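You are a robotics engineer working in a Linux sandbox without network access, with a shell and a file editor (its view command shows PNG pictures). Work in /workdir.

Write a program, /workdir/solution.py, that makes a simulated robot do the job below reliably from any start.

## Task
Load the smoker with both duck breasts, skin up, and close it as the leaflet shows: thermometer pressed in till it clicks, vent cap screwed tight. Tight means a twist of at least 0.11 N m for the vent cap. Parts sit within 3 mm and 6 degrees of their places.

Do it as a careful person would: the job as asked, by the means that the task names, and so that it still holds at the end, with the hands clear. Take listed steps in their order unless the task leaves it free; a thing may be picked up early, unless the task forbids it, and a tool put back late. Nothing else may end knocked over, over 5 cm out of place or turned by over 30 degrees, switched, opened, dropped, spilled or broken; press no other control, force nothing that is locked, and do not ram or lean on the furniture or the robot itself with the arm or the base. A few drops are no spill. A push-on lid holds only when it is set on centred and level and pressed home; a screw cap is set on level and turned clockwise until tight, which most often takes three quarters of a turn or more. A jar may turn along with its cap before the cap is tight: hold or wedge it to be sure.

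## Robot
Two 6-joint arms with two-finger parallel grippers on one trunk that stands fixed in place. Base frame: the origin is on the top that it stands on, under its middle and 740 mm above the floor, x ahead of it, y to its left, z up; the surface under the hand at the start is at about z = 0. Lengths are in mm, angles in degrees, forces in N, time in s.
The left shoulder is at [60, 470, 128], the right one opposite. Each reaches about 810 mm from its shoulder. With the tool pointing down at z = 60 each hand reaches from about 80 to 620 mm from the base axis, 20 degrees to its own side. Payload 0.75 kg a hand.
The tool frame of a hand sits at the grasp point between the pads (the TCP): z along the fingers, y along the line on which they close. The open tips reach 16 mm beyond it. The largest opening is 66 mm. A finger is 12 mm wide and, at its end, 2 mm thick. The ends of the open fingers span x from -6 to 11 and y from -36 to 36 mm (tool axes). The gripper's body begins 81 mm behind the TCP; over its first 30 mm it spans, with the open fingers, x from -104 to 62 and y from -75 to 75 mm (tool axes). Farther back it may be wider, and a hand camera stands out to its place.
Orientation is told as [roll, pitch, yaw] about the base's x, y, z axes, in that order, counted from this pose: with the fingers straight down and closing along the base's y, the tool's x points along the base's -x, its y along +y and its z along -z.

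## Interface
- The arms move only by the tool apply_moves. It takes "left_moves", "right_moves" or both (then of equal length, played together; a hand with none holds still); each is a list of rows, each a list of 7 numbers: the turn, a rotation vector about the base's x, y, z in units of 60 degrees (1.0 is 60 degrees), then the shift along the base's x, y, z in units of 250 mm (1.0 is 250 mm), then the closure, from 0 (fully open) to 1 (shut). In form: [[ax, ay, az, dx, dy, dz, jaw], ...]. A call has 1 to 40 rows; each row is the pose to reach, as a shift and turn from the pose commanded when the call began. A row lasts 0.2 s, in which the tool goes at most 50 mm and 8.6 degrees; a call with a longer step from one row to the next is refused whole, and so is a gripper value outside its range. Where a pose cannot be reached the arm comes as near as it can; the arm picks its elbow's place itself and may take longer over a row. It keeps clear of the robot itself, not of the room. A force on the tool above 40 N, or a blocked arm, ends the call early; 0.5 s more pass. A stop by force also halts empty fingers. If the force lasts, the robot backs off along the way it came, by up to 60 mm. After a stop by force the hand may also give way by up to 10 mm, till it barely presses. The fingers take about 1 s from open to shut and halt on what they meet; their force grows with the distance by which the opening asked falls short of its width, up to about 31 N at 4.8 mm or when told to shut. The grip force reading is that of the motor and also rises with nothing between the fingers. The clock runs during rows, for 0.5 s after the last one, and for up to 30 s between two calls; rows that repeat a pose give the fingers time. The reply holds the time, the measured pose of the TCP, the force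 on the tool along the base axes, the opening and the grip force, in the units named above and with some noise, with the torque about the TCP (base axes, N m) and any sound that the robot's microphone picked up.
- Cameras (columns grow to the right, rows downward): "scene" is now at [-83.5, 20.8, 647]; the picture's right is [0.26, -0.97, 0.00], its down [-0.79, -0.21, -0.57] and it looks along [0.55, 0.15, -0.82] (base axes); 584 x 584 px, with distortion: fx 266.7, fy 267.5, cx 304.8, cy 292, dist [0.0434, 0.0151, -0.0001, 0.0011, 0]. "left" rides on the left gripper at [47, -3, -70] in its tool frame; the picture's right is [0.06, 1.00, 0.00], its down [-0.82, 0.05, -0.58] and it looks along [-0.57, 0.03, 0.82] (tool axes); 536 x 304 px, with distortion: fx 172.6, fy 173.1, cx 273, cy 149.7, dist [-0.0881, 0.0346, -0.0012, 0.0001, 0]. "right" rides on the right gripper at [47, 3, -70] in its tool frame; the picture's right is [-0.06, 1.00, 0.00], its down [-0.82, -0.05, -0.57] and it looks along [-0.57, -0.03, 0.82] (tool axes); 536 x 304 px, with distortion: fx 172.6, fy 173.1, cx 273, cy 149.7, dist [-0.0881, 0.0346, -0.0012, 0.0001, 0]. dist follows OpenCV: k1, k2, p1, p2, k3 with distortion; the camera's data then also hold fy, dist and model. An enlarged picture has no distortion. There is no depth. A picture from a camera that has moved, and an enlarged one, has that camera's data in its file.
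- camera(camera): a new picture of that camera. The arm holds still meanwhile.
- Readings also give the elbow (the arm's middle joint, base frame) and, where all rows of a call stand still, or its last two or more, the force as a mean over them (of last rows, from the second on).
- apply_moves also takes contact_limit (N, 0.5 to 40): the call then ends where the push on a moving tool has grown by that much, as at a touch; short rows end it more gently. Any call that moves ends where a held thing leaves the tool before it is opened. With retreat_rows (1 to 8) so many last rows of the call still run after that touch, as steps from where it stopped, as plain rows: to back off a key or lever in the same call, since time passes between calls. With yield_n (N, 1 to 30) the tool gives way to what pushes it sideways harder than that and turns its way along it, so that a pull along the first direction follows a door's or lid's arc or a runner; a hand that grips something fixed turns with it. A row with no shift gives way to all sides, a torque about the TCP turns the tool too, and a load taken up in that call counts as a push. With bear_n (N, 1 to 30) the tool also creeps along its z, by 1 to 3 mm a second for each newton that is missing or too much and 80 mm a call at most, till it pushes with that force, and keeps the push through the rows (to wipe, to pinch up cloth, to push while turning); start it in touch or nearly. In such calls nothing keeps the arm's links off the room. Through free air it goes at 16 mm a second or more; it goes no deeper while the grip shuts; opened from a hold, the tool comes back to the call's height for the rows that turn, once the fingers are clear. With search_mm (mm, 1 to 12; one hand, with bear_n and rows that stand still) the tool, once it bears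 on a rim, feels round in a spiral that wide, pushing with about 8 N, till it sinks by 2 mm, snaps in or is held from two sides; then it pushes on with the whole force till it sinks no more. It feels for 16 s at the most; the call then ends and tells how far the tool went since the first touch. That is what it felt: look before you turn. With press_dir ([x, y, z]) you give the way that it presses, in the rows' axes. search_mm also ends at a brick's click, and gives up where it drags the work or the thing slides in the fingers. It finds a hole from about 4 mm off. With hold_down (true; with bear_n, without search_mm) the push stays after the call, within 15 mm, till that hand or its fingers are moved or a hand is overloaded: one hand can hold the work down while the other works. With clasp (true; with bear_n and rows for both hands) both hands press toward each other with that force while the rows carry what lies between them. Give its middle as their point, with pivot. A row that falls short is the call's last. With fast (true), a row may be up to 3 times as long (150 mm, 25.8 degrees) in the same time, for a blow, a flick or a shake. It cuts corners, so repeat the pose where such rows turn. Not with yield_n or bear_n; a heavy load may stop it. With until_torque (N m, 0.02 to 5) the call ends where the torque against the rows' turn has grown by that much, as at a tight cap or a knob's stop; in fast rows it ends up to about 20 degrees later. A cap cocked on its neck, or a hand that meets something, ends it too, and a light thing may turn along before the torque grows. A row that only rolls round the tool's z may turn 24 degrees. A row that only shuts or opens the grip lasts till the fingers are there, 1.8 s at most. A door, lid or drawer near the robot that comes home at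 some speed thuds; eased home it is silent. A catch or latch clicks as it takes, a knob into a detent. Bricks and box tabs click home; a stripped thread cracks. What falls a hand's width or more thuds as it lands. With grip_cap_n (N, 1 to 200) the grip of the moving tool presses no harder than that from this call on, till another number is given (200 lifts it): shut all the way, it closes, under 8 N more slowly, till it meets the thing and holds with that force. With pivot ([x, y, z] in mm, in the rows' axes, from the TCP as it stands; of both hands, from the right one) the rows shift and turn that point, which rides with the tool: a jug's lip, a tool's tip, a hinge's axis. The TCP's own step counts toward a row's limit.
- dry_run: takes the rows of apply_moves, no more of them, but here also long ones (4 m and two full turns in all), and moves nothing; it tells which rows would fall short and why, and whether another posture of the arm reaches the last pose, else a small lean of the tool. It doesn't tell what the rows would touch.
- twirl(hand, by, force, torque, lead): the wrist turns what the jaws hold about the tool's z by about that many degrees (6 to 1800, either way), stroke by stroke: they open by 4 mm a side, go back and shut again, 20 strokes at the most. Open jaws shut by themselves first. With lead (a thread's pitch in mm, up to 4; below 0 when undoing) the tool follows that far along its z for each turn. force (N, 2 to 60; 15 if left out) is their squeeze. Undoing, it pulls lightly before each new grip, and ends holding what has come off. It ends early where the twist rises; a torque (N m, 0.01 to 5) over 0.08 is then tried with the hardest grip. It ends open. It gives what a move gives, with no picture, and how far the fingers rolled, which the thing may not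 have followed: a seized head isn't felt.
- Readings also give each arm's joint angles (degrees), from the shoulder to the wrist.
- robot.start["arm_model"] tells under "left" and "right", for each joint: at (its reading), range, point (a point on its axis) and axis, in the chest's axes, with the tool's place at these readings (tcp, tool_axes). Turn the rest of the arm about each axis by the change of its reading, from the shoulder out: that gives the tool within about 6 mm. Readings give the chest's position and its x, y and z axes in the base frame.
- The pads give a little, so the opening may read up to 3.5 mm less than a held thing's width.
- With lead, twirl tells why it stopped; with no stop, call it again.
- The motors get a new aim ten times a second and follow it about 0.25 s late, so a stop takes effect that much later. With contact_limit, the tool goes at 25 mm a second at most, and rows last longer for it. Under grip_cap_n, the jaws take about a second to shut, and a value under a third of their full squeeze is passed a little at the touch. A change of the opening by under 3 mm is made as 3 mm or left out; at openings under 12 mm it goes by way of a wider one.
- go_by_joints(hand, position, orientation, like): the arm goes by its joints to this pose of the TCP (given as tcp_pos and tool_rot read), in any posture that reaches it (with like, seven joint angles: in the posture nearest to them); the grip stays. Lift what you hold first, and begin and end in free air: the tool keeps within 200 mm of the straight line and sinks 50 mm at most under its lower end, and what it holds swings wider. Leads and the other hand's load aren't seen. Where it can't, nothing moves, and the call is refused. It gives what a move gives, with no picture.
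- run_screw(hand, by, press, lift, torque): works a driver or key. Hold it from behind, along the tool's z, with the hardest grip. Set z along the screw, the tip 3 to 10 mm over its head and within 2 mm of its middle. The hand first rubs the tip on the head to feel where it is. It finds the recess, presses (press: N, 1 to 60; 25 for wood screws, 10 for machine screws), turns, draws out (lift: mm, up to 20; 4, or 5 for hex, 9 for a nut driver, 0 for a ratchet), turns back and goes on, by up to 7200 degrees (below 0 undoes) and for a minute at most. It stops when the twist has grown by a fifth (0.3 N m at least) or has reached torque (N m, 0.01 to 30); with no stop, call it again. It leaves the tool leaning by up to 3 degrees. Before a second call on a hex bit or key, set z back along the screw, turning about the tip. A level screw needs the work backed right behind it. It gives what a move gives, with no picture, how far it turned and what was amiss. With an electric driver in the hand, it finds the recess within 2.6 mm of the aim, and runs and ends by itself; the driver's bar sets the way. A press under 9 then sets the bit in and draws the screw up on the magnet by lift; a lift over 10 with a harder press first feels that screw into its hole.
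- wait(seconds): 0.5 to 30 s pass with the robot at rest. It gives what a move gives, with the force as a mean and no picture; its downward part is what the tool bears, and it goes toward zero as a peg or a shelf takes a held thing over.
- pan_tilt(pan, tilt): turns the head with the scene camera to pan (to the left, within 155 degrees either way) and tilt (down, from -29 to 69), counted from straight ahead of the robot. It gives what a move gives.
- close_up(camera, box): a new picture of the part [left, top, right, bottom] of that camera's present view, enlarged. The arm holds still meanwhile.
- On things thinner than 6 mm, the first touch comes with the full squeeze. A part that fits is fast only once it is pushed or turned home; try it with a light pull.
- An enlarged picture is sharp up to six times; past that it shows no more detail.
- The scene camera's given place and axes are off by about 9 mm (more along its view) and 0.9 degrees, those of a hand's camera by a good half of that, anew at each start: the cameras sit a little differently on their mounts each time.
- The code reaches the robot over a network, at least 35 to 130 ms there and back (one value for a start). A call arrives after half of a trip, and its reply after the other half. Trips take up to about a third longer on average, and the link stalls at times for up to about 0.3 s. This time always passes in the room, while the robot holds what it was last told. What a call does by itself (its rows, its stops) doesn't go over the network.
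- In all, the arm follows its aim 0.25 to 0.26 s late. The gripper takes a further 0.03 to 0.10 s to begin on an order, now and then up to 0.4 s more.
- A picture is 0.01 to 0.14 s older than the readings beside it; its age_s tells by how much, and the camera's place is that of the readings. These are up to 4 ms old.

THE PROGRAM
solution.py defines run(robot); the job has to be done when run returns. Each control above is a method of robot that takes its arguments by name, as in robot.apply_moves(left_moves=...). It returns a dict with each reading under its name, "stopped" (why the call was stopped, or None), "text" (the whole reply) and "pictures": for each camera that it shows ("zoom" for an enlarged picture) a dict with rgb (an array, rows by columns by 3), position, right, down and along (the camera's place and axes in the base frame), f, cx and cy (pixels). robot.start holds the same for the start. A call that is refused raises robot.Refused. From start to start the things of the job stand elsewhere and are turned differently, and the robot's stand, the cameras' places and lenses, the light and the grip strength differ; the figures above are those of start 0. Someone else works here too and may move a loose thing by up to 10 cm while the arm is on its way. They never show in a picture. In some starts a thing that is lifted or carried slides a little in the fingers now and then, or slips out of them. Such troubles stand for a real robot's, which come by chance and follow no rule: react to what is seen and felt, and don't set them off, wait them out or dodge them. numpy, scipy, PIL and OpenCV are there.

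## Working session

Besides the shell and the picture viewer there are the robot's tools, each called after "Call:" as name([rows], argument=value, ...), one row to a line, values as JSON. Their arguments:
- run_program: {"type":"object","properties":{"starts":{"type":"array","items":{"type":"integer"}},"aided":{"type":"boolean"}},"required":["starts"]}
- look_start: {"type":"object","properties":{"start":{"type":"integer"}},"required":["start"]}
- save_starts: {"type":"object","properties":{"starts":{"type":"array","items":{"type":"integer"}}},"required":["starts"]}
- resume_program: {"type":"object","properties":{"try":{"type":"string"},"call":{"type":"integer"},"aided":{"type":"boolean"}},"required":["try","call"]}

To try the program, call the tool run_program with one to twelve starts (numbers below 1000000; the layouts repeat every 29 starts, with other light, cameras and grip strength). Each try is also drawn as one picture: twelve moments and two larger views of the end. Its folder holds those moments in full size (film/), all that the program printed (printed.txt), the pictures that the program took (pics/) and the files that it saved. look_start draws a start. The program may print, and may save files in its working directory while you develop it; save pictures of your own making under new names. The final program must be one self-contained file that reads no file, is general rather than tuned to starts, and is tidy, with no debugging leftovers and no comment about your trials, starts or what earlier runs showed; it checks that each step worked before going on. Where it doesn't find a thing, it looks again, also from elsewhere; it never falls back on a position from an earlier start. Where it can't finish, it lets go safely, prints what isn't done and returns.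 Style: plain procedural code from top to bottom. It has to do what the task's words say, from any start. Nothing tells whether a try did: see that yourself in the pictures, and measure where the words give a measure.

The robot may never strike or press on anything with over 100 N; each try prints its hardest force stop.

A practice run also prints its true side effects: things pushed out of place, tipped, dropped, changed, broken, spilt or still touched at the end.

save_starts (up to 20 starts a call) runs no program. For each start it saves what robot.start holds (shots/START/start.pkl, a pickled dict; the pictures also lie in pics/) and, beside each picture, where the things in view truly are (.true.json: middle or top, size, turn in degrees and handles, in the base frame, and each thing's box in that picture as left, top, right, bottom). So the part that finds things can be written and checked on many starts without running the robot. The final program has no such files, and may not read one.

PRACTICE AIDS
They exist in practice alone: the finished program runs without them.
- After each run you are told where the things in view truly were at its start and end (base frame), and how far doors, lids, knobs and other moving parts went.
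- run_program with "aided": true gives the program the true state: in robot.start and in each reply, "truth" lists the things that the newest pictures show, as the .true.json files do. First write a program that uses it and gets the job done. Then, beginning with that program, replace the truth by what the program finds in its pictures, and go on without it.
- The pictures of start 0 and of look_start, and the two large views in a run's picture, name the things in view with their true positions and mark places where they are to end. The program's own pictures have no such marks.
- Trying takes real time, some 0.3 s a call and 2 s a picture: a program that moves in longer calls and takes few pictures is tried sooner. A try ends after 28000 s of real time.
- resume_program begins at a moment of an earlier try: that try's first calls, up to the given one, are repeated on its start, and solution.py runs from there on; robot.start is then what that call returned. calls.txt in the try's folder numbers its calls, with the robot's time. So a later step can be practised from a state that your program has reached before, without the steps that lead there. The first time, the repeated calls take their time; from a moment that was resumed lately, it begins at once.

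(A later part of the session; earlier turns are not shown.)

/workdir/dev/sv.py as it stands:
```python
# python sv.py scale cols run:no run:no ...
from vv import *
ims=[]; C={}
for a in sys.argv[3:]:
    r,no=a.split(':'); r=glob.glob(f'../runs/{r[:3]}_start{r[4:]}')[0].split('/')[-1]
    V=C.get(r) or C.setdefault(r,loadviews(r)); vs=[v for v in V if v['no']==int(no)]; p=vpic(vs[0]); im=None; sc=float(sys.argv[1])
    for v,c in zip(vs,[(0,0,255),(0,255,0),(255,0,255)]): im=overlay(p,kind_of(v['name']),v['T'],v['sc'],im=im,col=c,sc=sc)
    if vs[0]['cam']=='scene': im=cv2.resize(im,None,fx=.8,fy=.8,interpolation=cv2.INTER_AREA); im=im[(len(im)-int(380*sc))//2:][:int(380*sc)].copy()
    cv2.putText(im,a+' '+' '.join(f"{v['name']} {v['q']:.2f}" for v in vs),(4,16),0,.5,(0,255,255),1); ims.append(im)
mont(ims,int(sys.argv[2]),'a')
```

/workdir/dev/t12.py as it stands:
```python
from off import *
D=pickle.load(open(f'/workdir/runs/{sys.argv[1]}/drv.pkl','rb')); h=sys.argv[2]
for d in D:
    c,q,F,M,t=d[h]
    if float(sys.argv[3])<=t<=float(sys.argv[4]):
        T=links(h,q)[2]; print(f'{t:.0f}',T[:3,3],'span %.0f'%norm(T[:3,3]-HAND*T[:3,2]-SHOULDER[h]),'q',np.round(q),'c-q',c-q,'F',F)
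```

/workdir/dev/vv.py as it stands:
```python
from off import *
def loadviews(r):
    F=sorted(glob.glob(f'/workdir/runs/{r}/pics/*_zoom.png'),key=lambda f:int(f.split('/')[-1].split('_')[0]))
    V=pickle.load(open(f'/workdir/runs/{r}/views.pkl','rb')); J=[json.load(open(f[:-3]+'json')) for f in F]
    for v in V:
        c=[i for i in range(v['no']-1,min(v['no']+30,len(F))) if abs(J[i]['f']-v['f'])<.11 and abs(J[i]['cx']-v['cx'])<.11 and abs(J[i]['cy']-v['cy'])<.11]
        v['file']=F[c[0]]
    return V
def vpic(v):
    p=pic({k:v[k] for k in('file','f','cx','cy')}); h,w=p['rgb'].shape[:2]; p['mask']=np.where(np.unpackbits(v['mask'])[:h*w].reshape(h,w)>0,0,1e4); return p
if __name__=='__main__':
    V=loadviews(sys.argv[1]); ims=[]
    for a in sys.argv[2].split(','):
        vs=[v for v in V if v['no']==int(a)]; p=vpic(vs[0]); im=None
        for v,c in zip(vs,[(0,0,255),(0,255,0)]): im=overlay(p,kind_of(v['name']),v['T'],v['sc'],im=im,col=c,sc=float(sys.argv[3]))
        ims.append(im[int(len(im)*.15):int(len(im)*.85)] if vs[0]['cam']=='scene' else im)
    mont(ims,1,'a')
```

View /workdir/runs/025_start203/film.png

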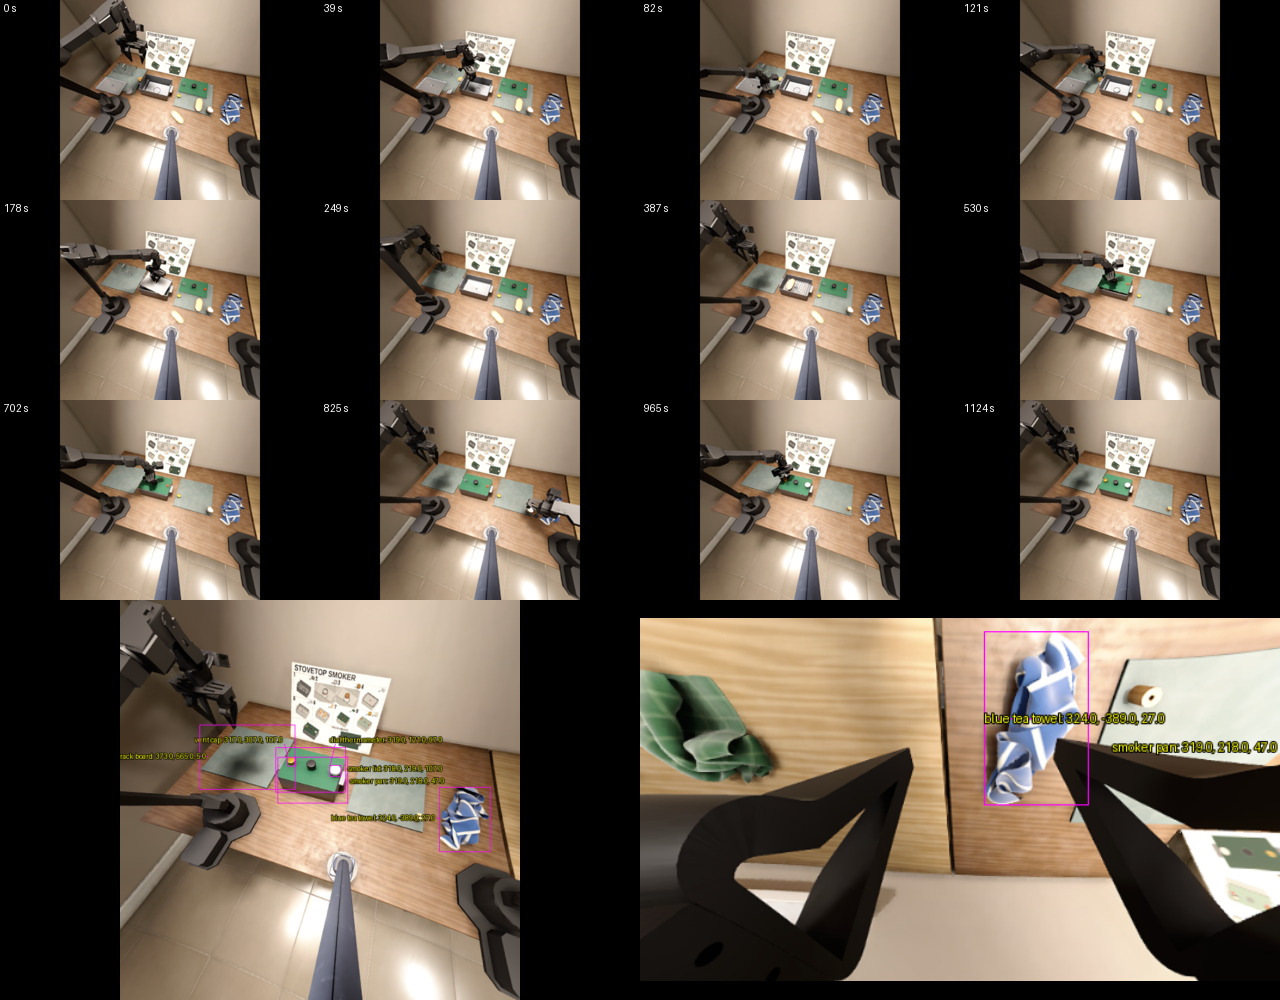

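```bash
cd /workdir/dev; python t12.py 025_start203 left 459 530 | cut -c1-200 | head -40; echo; python t12.py 025_start218 left 520 545 | cut -c1-200; echo;  python t12.py 025_start212 left 568 600 | cut -c1-200
```

```text
460 [439.8 -91.   39.1] span 576 q [-55.  53.  48.  -3.  47.   7.] c-q [-0.2 -0.4 -0.9 -0.   0.   0. ] F [-12.7, 19.9, -1.2]
461 [439.1 -91.5  39.3] span 576 q [-55.  53.  47.  -3.  47.   8.] c-q [-0.2 -0.4 -0.9  0.2 -0.  -0.5] F [-10.9, 15.9, 0.0]
463 [437.  -90.9  53. ] span 581 q [-55.  53.  45.  -3.  52.   7.] c-q [-0.1 -5.6 -1.3  0.1  0.  -0.1] F [4.8, -7.5, -14.5]
466 [431.4 -80.6  92.4] span 591 q [-55.  52.  37.  -3.  64.   7.] c-q [ 16.8 -68.9  92.4 -15.5 -29.2  27.4] F [-13.5, 20.9, -7.3]
468 [434.2 -83.8 153. ] span 601 q [-55.  52.  26.  -3.  71.   6.] c-q [ 0.  -1.1  3.7 -0.2 -1.5  0.2] F [-5.1, 8.1, -6.4]
470 [431.9 -77.9 109.1] span 595 q [-55.  52.  33.  -3.  68.   7.] c-q [ 21.1 -85.9  95.6 -12.3 -11.1  25.9] F [-7.9, 11.7, -7.8]
476 [418.  -56.7 170.1] span 603 q [-55.  51.  22.  -2.  84.   1.] c-q [   6.5  -36.1   51.2    5.8   18.7 -144.2] F [-11.0, 17.2, -10.5]
478 [418.2 -55.8 160.1] span 603 q [-55.  52.  23.  -2.  83.   1.] c-q [ -0.  -12.1   7.8  -0.1  -1.4  -0.3] F [-12.8, 17.5, -9.5]
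479 [417.2 -56.1 137.2] span 601 q [-55.  52.  26.  -1.  82.   1.] c-q [ 18.  -81.7  98.   -7.1 -17.8  20.6] F [-11.1, 16.8, -8.9]
483 [417.6 -53.8 121.7] span 597 q [-55.  51.  30.  -2.  79.   1.] c-q [ 14.5 -63.9  90.9  -7.2 -32.5  22.7] F [-12.0, 18.4, -10.0]
486 [413.  -47.4 135.3] span 600 q [-55.  51.  28.  -1.  83.   1.] c-q [ 0.1 -7.2  2.9 -0.3 -1.4 -0.2] F [14.5, -21.4, -11.0]
487 [411.9 -45.8 134.1] span 600 q [-55.  51.  28.  -1.  84.   1.] c-q [ 16.7 -78.3  93.4  -5.1 -16.   18.4] F [-15.0, 21.1, -9.6]
491 [405.9 -37.5 126.7] span 599 q [-55.  51.  29.  -1.  86.   1.] c-q [   6.8  -36.7   46.1    5.8   17.4 -149.1] F [-11.9, 17.3, -9.6]
494 [404.5 -35.  149.2] span 602 q [-55.  51.  24.  -1.  90.   1.] c-q [ 0.  -8.4  6.5 -0.2 -1.8  0. ] F [-10.7, 15.8, -9.4]
495 [403.2 -33.2 116.6] span 598 q [-55.  51.  30.  -1.  87.   1.] c-q [ 15.8 -76.2  88.7  -3.7 -15.4  17. ] F [-8.5, 13.0, -10.5]
500 [389.6 -32.3 140.7] span 598 q [-56.  49.  30.  -3.  89.   8.] c-q [ -7.2 -13.   36.4 -19.5 -14.5  85.4] F [-11.9, 17.8, -11.1]
502 [385.8 -23.8 192.6] span 601 q [-56.  46.  26.  -3.  94.   7.] c-q [-0.1 -4.4  4.5 -0.1 -1.6  0.1] F [14.4, -23.1, 1.5]
504 [386.3 -20.7 178.7] span 598 q [-55.  45.  30.  -3.  92.   8.] c-q [ 17.4 -69.8  88.9  -4.1 -20.3  19.5] F [-9.9, 14.7, -12.1]
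509 [386.3 -22.4 176.4] span 598 q [-56.  45.  30.  -3.  92.   8.] c-q [ -23.7   -2.4   23.6   24.1   -3.6 -117.9] F [-4.8, 6.2, -6.6]
511 [380.5 -14.5 213.6] span 600 q [-56.  43.  27.  -3.  95.   8.] c-q [ 0.1 -4.3  3.7 -0.1 -1.9  0. ] F [14.7, -22.1, 3.9]
515 [265.3 280.7 216. ] span 362 q [-38. -24. 118.  -7.  73.  28.] c-q [-0.5 -0.2  1.1  0.6 -1.  -0.7] F [7.9, -7.3, -0.5]
521 [316.4 218.2 153. ] span 351 q [-41. -12. 121.  -9.  49.  24.] c-q [-0.3  1.7  0.5  0.4 -1.5 -0.7] F [0.7, -0.1, 1.2]
523 [316.5 218.7 146.6] span 350 q [-41. -11. 121.  -9.  49.  24.] c-q [-0.4  1.5  0.4  0.6 -1.  -0.7] F [-2.2, 1.5, -2.7]
524 [319.5 216.1 149.9] span 354 q [-41. -10. 120.  -9.  49.  24.] c-q [-0.3  1.4 -0.2  0.6 -1.3 -0.4] F [-7.2, 5.7, -7.2]
525 [318.8 217.2 146.7] span 352 q [-41. -10. 120.  -9.  49.  24.] c-q [-0.4  1.5  0.8  0.7 -1.3 -0.6] F [0.4, -0.7, -0.6]
526 [318.2 217.5 144.8] span 352 q [-41. -10. 120.  -9.  49.  24.] c-q [-0.4  1.5  0.8  0.7 -1.4 -0.6] F [-0.3, -1.3, 0.7]
527 [318.  218.7 143.4] span 351 q [-41. -10. 121.  -9.  49.  24.] c-q [-0.4  1.5  0.7  0.7 -1.4 -0.8] F [1.3, -0.7, 0.7]
528 [320.8 216.8 145. ] span 353 q [-41. -10. 120.  -9.  49.  25.] c-q [-0.4  1.3 -0.2  0.7 -1.4 -1. ] F [-8.0, 5.9, -8.0]
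528 [317.7 219.  140.4] span 350 q [-41. -10. 121.  -9.  49.  25.] c-q [-0.6  1.2  0.6  0.9 -1.4 -1.3] F [2.4, -2.0, -0.7]
530 [318.1 218.8 140.9] span 350 q [-41. -10. 121.  -8.  48.  24.] c-q [-0.2  1.4 -0.8  0.2 -1.2 -0.2] F [-6.1, 6.3, -6.8]

521 [410.1 -63.7  74.7] span 569 q [-57.  46.  52.  -1.  58.   2.] c-q [ 0.1 -0.3 -1.1 -0.1 -0.2 -0.1] F [-8.7, 12.6, -0.3]
522 [417.1 -73.9  45.1] span 576 q [-56.  51.  48.  -1.  57.   2.] c-q [ 0.  -0.1 -1.5  0.1 -0.  -0. ] F [-10.6, 15.7, 0.1]
524 [418.3 -75.4  45.3] span 577 q [-56.  51.  47.  -1.  57.   2.] c-q [-0.  -0.6 -0.5  0.3 -0.4 -0.1] F [-8.1, 10.4, 1.3]
526 [418.5 -74.5  70.5] span 584 q [-56.  51.  42.  -1.  63.   2.] c-q [-0.  -4.9 -0.5  0.1 -0.6  0. ] F [5.7, -7.6, -10.8]
528 [412.3 -61.7  91.5] span 590 q [-56.  51.  38.  -1.  72.   3.] c-q [ 16.2 -66.   86.6 -12.4 -26.4  28. ] F [-11.8, 19.7, -7.5]
530 [410.9 -63.2 127.9] span 596 q [-56.  50.  32.  -1.  77.   2.] c-q [ 0.3 -4.8  1.1 -0.3 -0.2  0.1] F [5.4, -9.6, -10.3]
531 [406.7 -55.2 125.2] span 590 q [-56.  47.  38.  -1.  75.   3.] c-q [ 17.7 -78.   86.5  -6.8 -10.   19.3] F [-9.3, 13.5, -7.9]
536 [397.1 -39.5 185.3] span 600 q [-56.  46.  27.  -1.  87.   0.] c-q [   7.4  -32.9   48.8    3.2   17.9 -144.5] F [-10.3, 16.9, -10.3]
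538 [386.2 -23.9 235.3] span 597 q [-56.  40.  31.  -1.  89.   1.] c-q [-0.1 -3.7  3.   0.3 -0.9 -0.5] F [14.6, -21.5, 3.9]
542 [259.5 278.8 223.4] span 343 q [-38. -30. 122.  -9.  66.  21.] c-q [-0.5 -0.2  1.9  0.9 -1.3 -0.9] F [6.2, -6.3, -1.3]

568 [436.8 -82.9  49.6] span 564 q [-55.  49.  54.  -6.  43.   5.] c-q [-0.1 -0.1 -1.5  0.1  0.4  0. ] F [-12.5, 16.5, -0.6]
569 [437.2 -83.8  47.5] span 565 q [-55.  49.  54.  -6.  43.   5.] c-q [-0.1 -0.4 -1.1  0.   0.2  0.1] F [-11.0, 15.1, -0.3]
570 [438.6 -83.7  51.4] span 565 q [-54.  49.  54.  -6.  43.   5.] c-q [ 0.1 -3.2 -0.9  0.1  0.1 -0.3] F [1.5, -3.0, -4.9]
572 [439.  -83.1  53.6] span 565 q [-54.  49.  54.  -5.  44.   5.] c-q [ 0.2 -3.  -0.8 -0.4 -0.1  0.3] F [0.5, -0.8, -1.2]
573 [438.4 -82.1  70.3] span 571 q [-54.  48.  50.  -6.  49.   5.] c-q [ 0.  -5.6 -0.6  0.4 -0.5 -0.3] F [4.2, -6.6, -12.5]
575 [432.8 -68.7  90.5] span 578 q [-54.  48.  46.  -6.  58.   5.] c-q [ 32.  -65.1  82.2 -26.6 -16.2  51.7] F [-8.7, 12.4, -7.2]
577 [436.3 -76.  167.1] span 593 q [-54.  47.  35.  -6.  66.   5.] c-q [ 0.1 -3.6  5.3 -0.1 -2.6  0.5] F [-6.7, 8.4, -10.4]
579 [435.1 -71.  154. ] span 589 q [-54.  46.  39.  -6.  65.   5.] c-q [ 18.8 -80.9  91.4 -11.2 -10.5  23.1] F [-13.1, 18.6, -10.0]
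583 [426.5 -50.7 196.5] span 595 q [-53.  44.  33.  -5.  75.  -3.] c-q [  11.5  -31.    44.7    9.6   27.  -134.2] F [-9.2, 13.2, -10.5]
585 [417.9 -41.1 278.8] span 603 q [-53.  42.  22.  -5.  82.  -4.] c-q [ 0.1 -4.1  7.9 -0.  -3.5 -0.1] F [-7.3, 10.7, -10.6]
586 [415.  -38.  310.4] span 606 q [-54.  43.  14.  -5.  86.  -4.] c-q [ 18.2 -79.5 117.5 -11.8 -34.   23.1] F [-2.7, 3.8, -5.1]
590 [421.5 -44.8 222.9] span 596 q [-53.  42.  32.  -5.  77.  -3.] c-q [ 29.2 -57.1  92.2 -19.6 -30.6  52.1] F [-6.2, 9.0, -12.5]
592 [410.7 -31.1 293.6] span 602 q [-53.  39.  24.  -5.  84.  -4.] c-q [ 0.  -4.   6.  -0.1 -3.   0.3] F [-2.8, 2.7, -11.3]
594 [409.9 -27.7 269.4] span 592 q [-53.  35.  36.  -5.  78.  -3.] c-q [ 18.  -70.9  95.  -11.6 -25.   22.7] F [0.5, -1.0, -6.5]
```

```bash
cd /workdir/runs/025_start203; awk -F'[][]' '$2>=515 && $2<=800' log.txt | grep -v 'see#' | cut -c1-120 | awk 'NR<=12 || /^\[[0-9]+\] [A-Z]/' | head -60;  awk -F'[][]' '$2>=521 && $2<=528' log.txt | cut -c1-120 | head -40
```

```text
[515] FIND_PAN True cpu 74
[515] TAKE_STOCK lid True cpu 75
[515] RECOVER lid None cpu 75
[515] TRUE lid 65.9 52.9 184.5 yaw 175 tilt 6 | believed 64.9 55.5 183.4 tilt 6
[515] PLAN lid left seat lean 21 0.0 0.0 87.5 180
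[528]   off lid 1.6 21.4 0.5 xy 1.4 0.9 F (-0.7, np.float64(0.1))
[535]   off lid 2.5 25.5 1.1 xy -0.8 -2.3 F (-9.8, np.float64(0.09))
[541]   off lid 1.4 25.3 0.9 xy -0.5 -1.3 F (-7.5, np.float64(0.08))
[548]   off lid 0.8 22.2 0.6 xy 0.4 0.7 F (0.2, np.float64(0.08))
[555]   off lid 0.6 12.7 0.6 xy -0.4 0.4 F (-1.4, np.float64(0.08))
[557]   off lid 0.8 3.5 1.0 xy 0.5 0.6 F (-2.0, np.float64(0.08))
[562]   off lid 1.6 5.8 1.3 xy -0.8 1.4 F (-4.6, np.float64(0.08))
[702] PUT lid False cpu 88
[705] FIND_PAN True cpu 88
[705] TAKE_STOCK lid True cpu 88
[705] RECOVER lid None cpu 88
[705] TRUE lid 65.8 46.9 178.5 yaw 179 tilt 3 | believed 62.5 48.0 178.2 tilt 3
[705] PLAN lid left table lean 20 230.0 -30.0 9.0 180
[723] SET_DOWN lid True cpu 90
[723] LOCATE lid True cpu 91
[723] PLAN lid left seat lean 0 0.0 0.0 87.5 180
[754] CLOSE_IN lid left False cpu 92
[758] TAKE lid left False cpu 93
[763] FIND_PAN True cpu 93
[763] TAKE_STOCK lid True cpu 96
[763] RECOVER lid None cpu 96
[763] TRUE lid -247.5 90.3 11.5 yaw 91 tilt 6 | believed -248.4 85.7 9.4 tilt 6
[763] LOCATE lid True cpu 96
[763] PLAN lid left seat lean 0 0.0 0.0 87.5 180
[782] CLOSE_IN lid left True cpu 98
[785] TAKE lid left True cpu 98
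[785] PLAN lid left seat lean 0 0.0 0.0 87.5 180
[521]   see#398 l pan none q0.00 n0 m0.0 d 0.0 0.0 0.0 0.0 0.0 0.0
[521]   see#398 l lid ok q0.70 n55 m0.3 d 0.2 0.0 0.0 0.1 -0.1 -0.0
[521]   see#399 s pan ok q0.79 n100 m0.5 d -0.0 -0.1 0.1 -0.0 -0.0 0.0
[521]   see#399 s lid ok q0.69 n139 m1.9 d -0.5 1.0 1.7 0.6 -0.5 0.5
[528]   see#400 l pan none q0.00 n0 m0.0 d 0.0 0.0 0.0 0.0 0.0 0.0
[528]   see#400 l lid ok q0.64 n55 m0.3 d 0.1 0.0 -0.1 -0.1 0.2 -0.1
[528]   see#401 s pan ok q0.80 n98 m0.3 d -0.0 -0.0 0.0 -0.0 -0.0 0.0
[528]   see#401 s lid ok q0.70 n140 m1.4 d -0.5 -0.4 0.1 0.3 -0.2 0.0
[528]   off lid 1.6 21.4 0.5 xy 1.4 0.9 F (-0.7, np.float64(0.1))
```

```bash
cd /workdir/runs/025_start203; awk -F'[][]' '$2>=548 && $2<=760' log.txt | cut -c1-120 | head -70; cd /workdir/dev;  python t12.py 025_start203 left 548 600 | cut -c1-200 | head -30
```

```text
[548]   see#406 l pan none q0.00 n0 m0.0 d 0.0 0.0 0.0 0.0 0.0 0.0
[548]   see#406 l lid ok q0.66 n55 m0.3 d 0.1 0.0 -0.1 -0.1 0.1 -0.0
[548]   see#407 s pan ok q0.80 n98 m0.4 d -0.0 -0.0 0.0 -0.0 -0.0 0.0
[548]   see#407 s lid ok q0.70 n140 m1.0 d -0.6 -0.1 -0.3 0.1 -0.2 0.1
[548]   off lid 0.8 22.2 0.6 xy 0.4 0.7 F (0.2, np.float64(0.08))
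[555]   see#408 l pan none q0.00 n0 m0.0 d 0.0 0.0 0.0 0.0 0.0 0.0
[555]   see#408 l lid ok q0.68 n55 m0.2 d 0.1 0.1 -0.0 -0.1 0.1 0.0
[555]   see#409 s pan ok q0.70 n92 m0.2 d 0.0 -0.0 -0.0 -0.0 0.0 -0.0
[555]   see#409 s lid ok q0.73 n140 m0.9 d -0.6 0.2 -0.2 0.2 -0.2 0.1
[555]   off lid 0.6 12.7 0.6 xy -0.4 0.4 F (-1.4, np.float64(0.08))
[557]   see#410 l pan none q0.00 n0 m0.0 d 0.0 0.0 0.0 0.0 0.0 0.0
[557]   see#410 l lid ok q0.66 n55 m0.4 d 0.1 0.1 -0.0 -0.1 0.2 0.0
[557]   see#411 s pan ok q0.71 n91 m0.3 d 0.0 -0.0 -0.0 -0.0 0.0 0.0
[557]   see#411 s lid ok q0.72 n139 m1.1 d -0.5 0.1 -0.4 0.1 -0.3 -0.0
[557]   off lid 0.8 3.5 1.0 xy 0.5 0.6 F (-2.0, np.float64(0.08))
[562]   see#412 l pan none q0.00 n0 m0.0 d 0.0 0.0 0.0 0.0 0.0 0.0
[562]   see#412 l lid ok q0.66 n55 m0.4 d 0.3 0.2 0.0 0.1 -0.3 0.0
[562]   see#413 s pan ok q0.68 n84 m0.9 d 0.1 -0.1 0.0 0.1 0.1 0.0
[562]   see#413 s lid ok q0.69 n140 m1.1 d 0.0 0.1 0.2 0.3 -0.3 0.1
[562]   off lid 1.6 5.8 1.3 xy -0.8 1.4 F (-4.6, np.float64(0.08))
[568]   see#414 l pan none q0.00 n0 m0.0 d 0.0 0.0 0.0 0.0 0.0 0.0
[568]   see#414 l lid ok q0.68 n55 m1.3 d -0.4 -0.2 -0.0 -0.7 1.3 0.0
[568]   see#415 s pan ok q0.79 n91 m0.2 d 0.0 -0.0 -0.0 -0.0 0.0 0.0
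[568]   see#415 s lid ok q0.75 n139 m1.3 d -0.9 0.3 -0.1 0.1 -0.1 0.1
[568]   off lid 1.3 5.6 0.5 xy 1.2 -0.5 F (-3.3, np.float64(0.08))
[576]   see#416 l pan none q0.00 n0 m0.0 d 0.0 0.0 0.0 0.0 0.0 0.0
[576]   see#416 l lid ok q0.66 n55 m0.3 d 0.0 0.1 -0.0 -0.0 0.2 0.0
[576]   see#417 s pan ok q0.82 n93 m0.2 d -0.0 -0.0 -0.0 -0.0 -0.0 0.0
[576]   see#417 s lid ok q0.78 n139 m0.8 d -0.5 0.2 0.1 0.2 -0.2 0.1
[576]   off lid 0.4 14.7 0.8 xy 0.0 -0.4 F (0.3, np.float64(0.08))
[582]   see#418 l pan none q0.00 n0 m0.0 d 0.0 0.0 0.0 0.0 0.0 0.0
[582]   see#418 l lid ok q0.67 n55 m0.2 d 0.1 0.0 -0.0 -0.0 0.1 0.0
[582]   see#419 s pan ok q0.82 n96 m0.1 d 0.0 -0.0 0.0 -0.0 0.0 0.0
[582]   see#419 s lid ok q0.77 n139 m0.7 d -0.2 0.3 0.3 0.2 -0.2 0.0
[582]   off lid 0.8 13.7 0.9 xy -0.0 -0.8 F (-5.6, np.float64(0.07))
[589]   see#420 l pan none q0.00 n0 m0.0 d 0.0 0.0 0.0 0.0 0.0 0.0
[589]   see#420 l lid ok q0.68 n55 m0.4 d 0.2 0.1 -0.0 -0.1 0.1 0.1
[589]   see#421 s pan ok q0.83 n106 m0.3 d 0.0 -0.0 -0.0 -0.0 0.0 0.0
[589]   see#421 s lid ok q0.77 n139 m0.8 d -0.2 -0.1 -0.1 0.1 -0.2 -0.0
[589]   off lid 0.4 13.4 0.6 xy 0.3 0.2 F (-2.9, np.float64(0.07))
[595]   see#422 l pan none q0.00 n0 m0.0 d 0.0 0.0 0.0 0.0 0.0 0.0
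[595]   see#422 l lid ok q0.65 n55 m0.2 d 0.0 0.0 0.0 -0.1 0.1 -0.0
[595]   see#423 s pan ok q0.84 n93 m0.1 d -0.0 -0.0 -0.0 -0.0 -0.0 0.0
[595]   see#423 s lid ok q0.76 n140 m0.9 d -0.5 0.4 -0.1 0.1 -0.3 0.1
[595]   off lid 0.6 13.4 0.6 xy 0.4 -0.4 F (0.5, np.float64(0.07))
[601]   see#424 l pan none q0.00 n0 m0.0 d 0.0 0.0 0.0 0.0 0.0 0.0
[601]   see#424 l lid ok q0.68 n55 m0.2 d 0.0 0.0 -0.0 -0.1 0.1 0.0
[601]   see#425 s pan ok q0.81 n106 m0.3 d 0.0 -0.0 -0.0 -0.0 0.0 -0.0
[601]   see#425 s lid ok q0.76 n140 m0.8 d -0.1 0.3 0.2 0.2 -0.3 0.0
[601]   off lid 1.2 12.7 0.6 xy 1.0 -0.6 F (-6.6, np.float64(0.07))
[604]   see#426 l pan none q0.00 n0 m0.0 d 0.0 0.0 0.0 0.0 0.0 0.0
[604]   see#426 l lid ok q0.65 n55 m0.4 d -0.1 -0.0 -0.0 -0.2 0.4 0.0
[604]   see#427 s pan ok q0.78 n91 m0.3 d 0.0 -0.0 -0.0 -0.0 0.0 0.0
[604]   see#427 s lid ok q0.75 n139 m1.2 d -0.4 -0.1 -0.4 0.1 -0.3 0.1
[604]   off lid 0.9 5.0 0.8 xy 0.9 -0.1 F (2.2, np.float64(0.07))
[609]   see#428 l pan none q0.00 n0 m0.0 d 0.0 0.0 0.0 0.0 0.0 0.0
[609]   see#428 l lid ok q0.66 n55 m0.9 d -0.3 -0.1 -0.0 -0.4 0.9 -0.0
[609]   see#429 s pan ok q0.78 n91 m0.7 d 0.1 -0.0 -0.0 -0.0 0.1 -0.0
[609]   see#429 s lid ok q0.68 n139 m0.5 d -0.1 0.1 0.1 0.1 -0.1 -0.1
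[609]   off lid 0.9 7.8 0.8 xy -0.2 -0.9 F (-5.0, np.float64(0.07))
[614]   see#430 l pan none q0.00 n0 m0.0 d 0.0 0.0 0.0 0.0 0.0 0.0
[614]   see#430 l lid FAIL q0.44 n55 m0.8 d 0.2 0.3 0.4 0.1 -0.2 0.1
[614]   see#430 l lid ok q0.67 n55 m1.5 d 0.2 1.1 0.3 1.5 0.5 0.0
[614]   see#431 s pan ok q0.85 n91 m0.2 d 0.0 -0.0 -0.0 0.0 0.0 0.0
[614]   see#431 s lid ok q0.76 n139 m1.2 d -0.8 0.1 -0.1 0.2 -0.3 0.0
[614]   off lid 3.2 6.0 2.8 xy 0.9 -3.1 F (-4.9, np.float64(0.07))
[622]   see#432 l pan none q0.00 n0 m0.0 d 0.0 0.0 0.0 0.0 0.0 0.0
[622]   see#432 l lid ok q0.60 n56 m0.3 d -0.1 0.0 0.0 -0.0 0.1 0.0
[622]   see#433 s pan ok q0.74 n106 m0.6 d -0.1 -0.0 -0.1 0.0 -0.1 0.0
[622]   see#433 s lid ok q0.77 n139 m0.7 d -0.5 -0.0 0.1 0.1 -0.1 0.1
549 [317.  218.4 134.2] span 347 q [-41.  -9. 121.  -9.  48.  24.] c-q [-0.5  1.6  0.7  0.6 -1.8 -0.5] F [1.6, -0.5, 1.4]
550 [318.8 216.2 133.8] span 348 q [-41.  -9. 121.  -9.  47.  25.] c-q [-0.5  1.5 -0.6  0.8 -1.2 -0.9] F [-8.2, 6.4, -6.7]
551 [318.1 216.8 132.2] span 347 q [-41.  -9. 121.  -9.  47.  24.] c-q [-0.4  1.2  0.6  0.8 -1.1 -1.2] F [2.6, -1.4, -1.6]
552 [317.8 219.2 129.6] span 345 q [-41.  -9. 122.  -9.  47.  24.] c-q [-0.2  1.1  0.2  0.8 -1.  -1.2] F [1.9, -3.1, -0.7]
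553 [319.4 218.5 131.4] span 347 q [-41.  -9. 122.  -9.  47.  24.] c-q [-0.7  1.1 -0.6  0.8 -0.9 -1.1] F [-4.7, 5.4, -8.5]
553 [319.9 217.5 132.7] span 347 q [-41.  -9. 121.  -9.  47.  24.] c-q [-0.7  1.1 -0.4  0.8 -0.9 -1.1] F [-6.0, 6.2, -8.4]
554 [319.1 217.9 131.5] span 347 q [-41.  -9. 121.  -8.  47.  24.] c-q [-0.6  1.   0.6  0.4 -1.  -0.7] F [4.1, -2.0, -2.1]
555 [317.8 217.  131.3] span 347 q [-41.  -9. 121.  -8.  47.  24.] c-q [-0.4  1.1  0.5  0.3 -1.  -0.4] F [2.8, -1.6, -1.4]
557 [317.6 218.2 122.4] span 340 q [-41.  -8. 123.  -9.  45.  25.] c-q [-0.3  1.8  0.1  0.8 -1.  -1.1] F [-2.8, -0.9, -2.0]
562 [316.8 217.2 124.4] span 342 q [-41.  -8. 123.  -9.  45.  25.] c-q [-0.5 -0.6  0.6  0.6 -1.3 -1. ] F [10.4, -7.3, -4.6]
568 [318.4 218.  124.4] span 342 q [-41.  -8. 123.  -9.  45.  25.] c-q [-0.7 -0.2  0.3  1.  -1.2 -1.6] F [10.3, -6.3, -3.3]
570 [317.9 218.  138.9] span 348 q [-41. -10. 121.  -9.  47.  24.] c-q [-0.3 -0.5 -0.3  0.3 -1.4 -0.7] F [-0.3, -1.7, -12.2]
570 [318.  218.  136.8] span 347 q [-41. -10. 122.  -9.  47.  26.] c-q [-0.7  1.8  0.7  1.  -1.8 -1.5] F [0.9, -0.8, 1.3]
571 [319.1 218.1 135.1] span 347 q [-41.  -9. 122.  -9.  47.  25.] c-q [-0.7  1.6  0.7  0.5 -1.6 -1.3] F [1.5, 0.1, 0.9]
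572 [318.4 217.5 134.5] span 346 q [-41.  -9. 122.  -9.  47.  25.] c-q [-0.7  1.5  0.6  0.4 -1.4 -1.2] F [1.8, 0.0, 1.6]
573 [317.8 217.7 134. ] span 345 q [-41.  -9. 122.  -9.  47.  25.] c-q [-0.7  1.6  0.5  0.5 -1.4 -1.2] F [1.6, -1.1, 0.6]
574 [317.5 215.7 134.3] span 346 q [-41.  -9. 122. -10.  46.  25.] c-q [-0.6  1.4 -0.5  0.9 -1.3 -1.2] F [-7.7, 6.7, -7.5]
575 [319.  216.6 134.8] span 347 q [-41.  -9. 121.  -9.  47.  25.] c-q [-0.3  1.4 -0.3  0.9 -1.4 -1. ] F [-6.8, 4.5, -6.0]
576 [318.5 217.3 133.6] span 346 q [-41.  -9. 122.  -9.  46.  25.] c-q [-0.7  1.4  0.5  0.8 -1.2 -1. ] F [1.0, 0.4, 0.3]
577 [318.3 217.7 132.9] span 346 q [-41.  -9. 122.  -9.  47.  25.] c-q [-0.7  1.3  0.5  0.8 -1.4 -1. ] F [1.7, 0.1, -0.2]
578 [318.9 217.  133.7] span 346 q [-41.  -9. 122.  -9.  46.  24.] c-q [-0.6  1.4 -0.5  0.5 -1.3 -0.8] F [-6.1, 6.6, -5.7]
579 [317.8 216.7 131.9] span 345 q [-41.  -9. 122.  -9.  46.  24.] c-q [-0.4  1.3  0.3  0.5 -0.9 -0.6] F [2.1, -1.0, 0.6]
580 [317.6 217.1 131.4] span 344 q [-41.  -9. 122.  -9.  46.  24.] c-q [-0.1  1.1  0.2  0.3 -0.9 -0.5] F [0.2, -1.3, -3.5]
580 [317.7 217.7 130.9] span 344 q [-41.  -9. 122.  -8.  46.  24.] c-q [-0.1  1.   0.3  0.2 -1.  -0.5] F [-1.4, 0.1, -3.6]
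581 [317.7 217.2 131.9] span 345 q [-41.  -9. 122.  -9.  46.  24.] c-q [-0.2  1.2 -0.6  0.5 -1.  -0.8] F [-5.3, 5.2, -6.7]
582 [318.8 217.5 132.2] span 345 q [-41.  -9. 122.  -9.  46.  25.] c-q [-0.2  1.2 -0.6  0.6 -1.  -0.9] F [-4.0, 1.7, -5.6]
584 [318.  217.  133.6] span 347 q [-41.  -9. 122.  -9.  47.  25.] c-q [-0.1  1.4 -0.5  0.4 -0.7 -0.5] F [-7.8, 5.6, -7.6]
584 [318.4 217.  134.6] span 348 q [-41.  -9. 121.  -9.  47.  25.] c-q [-0.1  1.4 -0.3  0.3 -1.  -0.4] F [-6.7, 4.8, -6.8]
585 [318.4 217.4 132.8] span 346 q [-41.  -9. 122.  -9.  47.  25.] c-q [-0.1  1.4  0.4  0.3 -1.2 -0.5] F [2.7, -2.2, 0.5]
586 [318.4 217.4 132.5] span 346 q [-41.  -9. 122.  -9.  47.  25.] c-q [-0.1  1.3  0.4  0.3 -1.2 -0.5] F [1.7, -2.4, 0.6]
```

```bash
cd /workdir/dev; python sv.py 1.0 2 025_203:410 025_203:411 025_203:428 025_203:429
```

```text
(no output)
```

View /workdir/view/a.png

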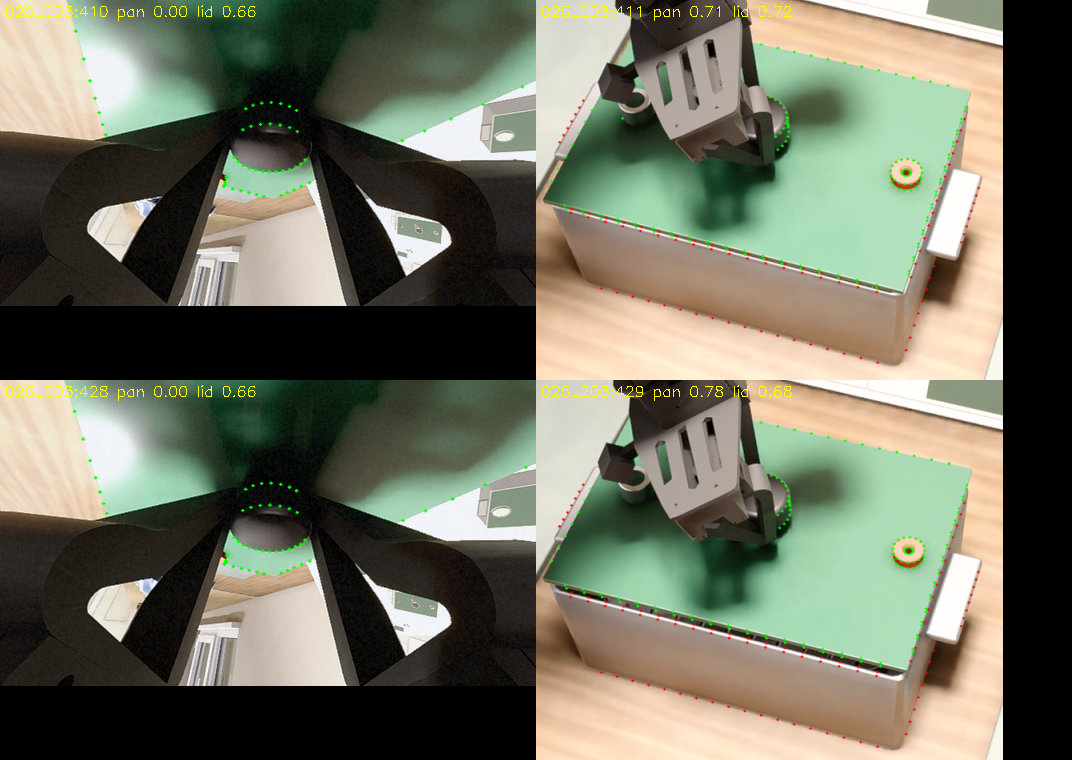

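```bash
cd /workdir/runs; for s in 207:363 209:338 212:313 218:266 214:305; do n=${s%:*}; t=${s#*:}; echo == $n; grep -E "TRUE (tray|rack)" 025_start$n/log.txt | head -2; grep -E "off (tray|rack)" 025_start$n/log.txt | awk -F'[][]' -v t=$t '$2<=t' | tail -22 | awk '{printf "%s %s %s,%s,%s (%s %s); ", $1,substr($3,1,1),$4,$5,$6,$8,$9}'; echo; grep -E "^\[$t\].*(tray|rack) " 025_start$n/log.txt | grep see | tail -5; done
```

```text
== 207
[195] TRUE tray 2.2 0.1 30.5 yaw 180 tilt 0 | believed 1.5 0.1 30.7 tilt 1
[240] TRUE rack -0.9 0.4 34.0 yaw 180 tilt 0 | believed -0.4 0.0 34.2 tilt 0
[228] r 0.4,4.7,0.1 (0.3 0.3); [229] r 0.4,1.6,0.6 (0.0 0.4); [240] r 0.9,1.1,0.4 (-0.9 0.0); [240] r 0.4,0.4,0.1 (-0.4 0.0); [240] r 0.4,0.4,0.1 (-0.4 0.0); [240] t 1.3,0.2,0.6 (1.3 0.1); [240] t 1.3,0.2,0.6 (1.3 0.1); [240] t 1.3,0.2,0.6 (1.3 0.1); [240] r 0.4,0.4,0.1 (-0.4 0.0); [240] r 0.3,0.3,0.1 (-0.3 0.0); [240] r 0.3,0.3,0.1 (-0.3 0.0); [308] t 1.7,0.2,0.6 (1.7 0.2); [308] t 1.9,0.2,0.5 (1.9 0.2); [308] t 1.9,0.2,0.5 (1.9 0.2); [308] r 0.4,0.3,0.2 (-0.4 0.2); [308] r 0.3,0.2,0.2 (-0.3 0.2); [308] r 0.3,0.2,0.2 (-0.3 0.2); [363] t 3.7,0.2,0.5 (3.0 2.1); [363] t 3.8,0.1,0.5 (3.2 2.1); [363] t 3.8,0.1,0.5 (3.2 2.1); [363] t 3.9,0.1,0.4 (3.3 2.1); [363] t 3.9,0.1,0.4 (3.3 2.1); 
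[363]   see#222 s tray ok q0.66 n151 m1.2 d 1.2 1.9 -0.1 0.1 -0.0 0.1
[363]   see#223 s tray ok q0.65 n151 m0.5 d 0.1 -0.0 -0.1 0.1 -0.0 -0.0
[363]   see#224 s tray ok q0.64 n151 m0.4 d -0.0 0.0 -0.1 0.0 -0.0 0.0
[363]   see#225 s tray ok q0.65 n151 m0.4 d -0.0 -0.0 -0.1 0.0 -0.0 -0.0
== 209
[180] TRUE tray -0.8 0.6 30.5 yaw 180 tilt 0 | believed -1.0 0.0 30.5 tilt 0
[214] TRUE rack -0.8 0.6 34.0 yaw 180 tilt 0 | believed 0.6 0.2 33.9 tilt 0
[202] r 0.9,5.6,0.6 (0.7 -0.5); [204] r 0.4,1.5,0.5 (0.1 0.4); [214] r 0.1,0.3,0.6 (0.0 0.1); [214] r 0.6,0.1,0.4 (0.6 0.2); [214] r 0.6,0.1,0.4 (0.6 0.2); [214] t 0.6,0.0,0.2 (0.4 -0.5); [214] t 0.7,-0.0,0.1 (0.5 -0.5); [214] t 0.7,-0.0,0.1 (0.5 -0.5); [214] r 0.7,0.1,0.4 (0.7 0.2); [214] r 0.8,0.1,0.4 (0.8 0.2); [214] r 0.8,0.1,0.4 (0.8 0.2); [266] t 1.5,-0.1,0.2 (1.4 -0.5); [266] t 1.6,-0.1,0.1 (1.4 -0.6); [266] t 1.6,-0.1,0.1 (1.4 -0.6); [266] r 0.4,0.0,0.4 (0.4 0.2); [266] r 0.4,0.0,0.4 (0.4 0.2); [266] r 0.4,0.0,0.4 (0.4 0.2); [338] t 4.3,-0.1,0.1 (4.3 -0.6); [338] t 4.6,-0.1,0.1 (4.5 -0.6); [338] t 4.6,-0.1,0.1 (4.5 -0.6); [338] t 4.7,-0.1,0.1 (4.6 -0.6); [338] t 4.7,-0.1,0.1 (4.6 -0.6); 
[338]   see#214 s tray ok q0.58 n162 m1.4 d 2.9 0.0 -0.1 0.0 0.0 0.0
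[338]   see#215 s tray ok q0.58 n162 m0.4 d 0.3 -0.0 -0.1 0.0 0.0 0.0
[338]   see#216 s tray ok q0.58 n162 m0.3 d 0.0 0.0 -0.1 0.0 0.0 0.0
[338]   see#217 s tray ok q0.57 n162 m0.4 d 0.1 -0.0 -0.1 0.0 0.0 -0.0
== 212
[193] TRUE tray 1.0 1.0 30.5 yaw -0 tilt 0 | believed 0.8 1.3 30.5 tilt 0
[236] TRUE rack 0.0 1.0 34.0 yaw -0 tilt 0 | believed -0.7 1.0 34.2 tilt 0
[193] t 1.5,0.1,0.3 (0.8 1.3); [193] t 1.5,0.1,0.3 (0.8 1.3); [193] t 1.5,0.2,0.4 (0.8 1.2); [193] t 1.5,0.1,0.4 (0.8 1.3); [193] t 1.5,0.1,0.4 (0.8 1.3); [218] r 1.6,67.0,0.9 (-1.5 -0.5); [226] r 0.8,3.4,0.6 (-0.8 -0.0); [227] r 0.5,1.3,0.5 (-0.5 -0.0); [236] r 0.8,1.0,0.6 (-0.4 0.7); [236] r 1.2,0.4,0.4 (-0.7 1.0); [236] r 1.2,0.4,0.4 (-0.7 1.0); [236] t 1.8,0.1,0.5 (0.6 1.7); [236] t 1.8,0.1,0.5 (0.6 1.7); [236] t 1.8,0.1,0.5 (0.6 1.7); [236] r 1.2,0.4,0.4 (-0.7 0.9); [236] r 1.3,0.3,0.4 (-0.7 1.0); [236] r 1.3,0.3,0.4 (-0.7 1.0); [313] t 3.1,0.1,0.4 (2.4 1.9); [313] t 3.2,0.1,0.4 (2.5 2.0); [313] t 3.2,0.1,0.4 (2.4 2.0); [313] t 3.2,0.1,0.4 (2.4 2.0); [313] t 3.2,0.1,0.4 (2.4 2.0); 
[313]   see#229 s tray ok q0.58 n115 m1.0 d 1.9 0.2 -0.0 0.0 -0.0 -0.1
[313]   see#230 s tray ok q0.58 n115 m0.2 d 0.1 0.0 0.0 0.0 -0.0 0.0
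[313]   see#231 s tray ok q0.58 n115 m0.2 d -0.0 -0.0 0.0 0.0 -0.0 -0.0
[313]   see#232 s tray ok q0.58 n115 m0.2 d -0.0 0.0 0.0 0.0 -0.0 0.0
== 218
[169] TRUE tray -0.0 -2.0 30.5 yaw -1 tilt 0 | believed 0.0 -1.7 30.5 tilt 0
[204] TRUE rack -1.0 -1.0 34.0 yaw 180 tilt 0 | believed -1.0 -1.5 34.1 tilt 1
[169] t 1.7,0.1,0.7 (0.0 -1.7); [169] t 1.7,0.1,0.7 (0.0 -1.7); [169] t 1.7,0.1,0.7 (0.0 -1.7); [169] t 1.7,0.1,0.7 (0.0 -1.7); [169] t 1.7,0.1,0.7 (0.0 -1.7); [190] r 0.5,68.0,0.7 (0.4 -0.4); [194] r 0.4,3.3,0.2 (0.2 -0.4); [195] r 0.7,0.7,0.2 (-0.7 -0.3); [204] r 1.4,1.1,0.9 (-1.0 -1.0); [204] r 1.8,0.3,0.5 (-1.0 -1.5); [204] r 1.8,0.3,0.5 (-1.0 -1.5); [204] t 2.6,0.1,0.9 (0.2 -2.6); [204] t 2.8,0.0,0.9 (0.4 -2.8); [204] t 2.8,0.0,0.9 (0.4 -2.8); [204] r 1.8,0.3,0.5 (-1.0 -1.5); [204] r 1.9,0.1,0.4 (-0.9 -1.6); [204] r 1.9,0.1,0.4 (-0.9 -1.6); [266] t 3.4,0.0,0.7 (0.4 -3.4); [266] t 3.5,0.0,0.6 (0.4 -3.5); [266] t 3.5,0.0,0.6 (0.4 -3.5); [266] t 3.7,-0.0,0.6 (0.5 -3.6); [266] t 3.7,-0.0,0.6 (0.5 -3.6); 
[266]   see#200 s tray ok q0.59 n133 m0.8 d 0.1 -0.6 -0.1 -0.0 0.1 0.3
[266]   see#201 s tray ok q0.60 n136 m0.6 d 0.0 -0.1 -0.1 -0.0 0.1 0.0
[266]   see#202 s tray ok q0.59 n137 m0.6 d -0.0 -0.0 -0.1 -0.0 0.1 -0.0
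[266]   see#203 s tray ok q0.61 n139 m0.6 d 0.1 -0.1 -0.1 0.0 0.1 0.0
== 214
[233] TRUE tray 0.7 -0.7 30.5 yaw 179 tilt 0 | believed 0.6 -0.4 30.6 tilt 0
[305] TRUE rack 1.4 0.0 34.0 yaw -180 tilt 0 | believed 1.8 0.1 34.1 tilt 0
[233] t 0.7,0.2,1.3 (0.6 -0.4); [233] t 0.7,0.2,1.3 (0.6 -0.4); [256] r 0.3,68.6,0.5 (0.2 0.2); [259] r 1.3,6.1,0.3 (1.2 0.3); [265] r 1.1,3.6,0.1 (-1.0 0.3); [267] r 0.2,4.9,0.4 (-0.2 0.1); [273] r 1.6,2.2,0.4 (0.7 -1.4); [279] r 1.6,2.2,0.3 (0.7 -1.4); [280] r 1.7,1.9,0.5 (-0.1 -1.7); [286] r 2.8,2.0,0.6 (0.3 2.8); [292] r 1.2,2.5,0.4 (1.2 0.1); [305] r 1.3,0.8,0.9 (1.3 -0.3); [305] r 1.8,0.3,0.5 (1.8 0.1); [305] r 1.8,0.3,0.5 (1.8 0.1); [305] t 0.6,0.2,0.3 (0.0 -0.6); [305] t 0.6,0.1,0.3 (0.0 -0.6); [305] t 0.6,0.1,0.3 (0.0 -0.6); [305] r 2.7,0.2,0.8 (1.7 -2.1); [305] r 3.0,0.1,0.5 (1.7 -2.5); [305] r 3.1,0.1,0.5 (1.7 -2.5); [305] r 3.0,0.1,0.4 (1.7 -2.5); [305] r 3.0,0.1,0.4 (1.7 -2.5); 
[305]   see#165 s rack ok q0.62 n223 m1.6 d -0.0 -2.2 -0.1 -0.1 0.2 -0.3
[305]   see#166 s rack ok q0.64 n223 m0.7 d -0.0 -0.5 -0.1 -0.0 0.1 0.4
[305]   see#167 s rack ok q0.64 n223 m0.5 d -0.0 -0.0 -0.0 -0.0 0.1 0.0
[305]   see#168 s rack ok q0.64 n223 m0.5 d -0.0 0.0 -0.0 -0.0 0.1 0.0
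[305]   see#177 s rack ok q0.62 n223 m0.6 d 0.0 -0.0 -0.1 -0.0 0.1 0.1
```

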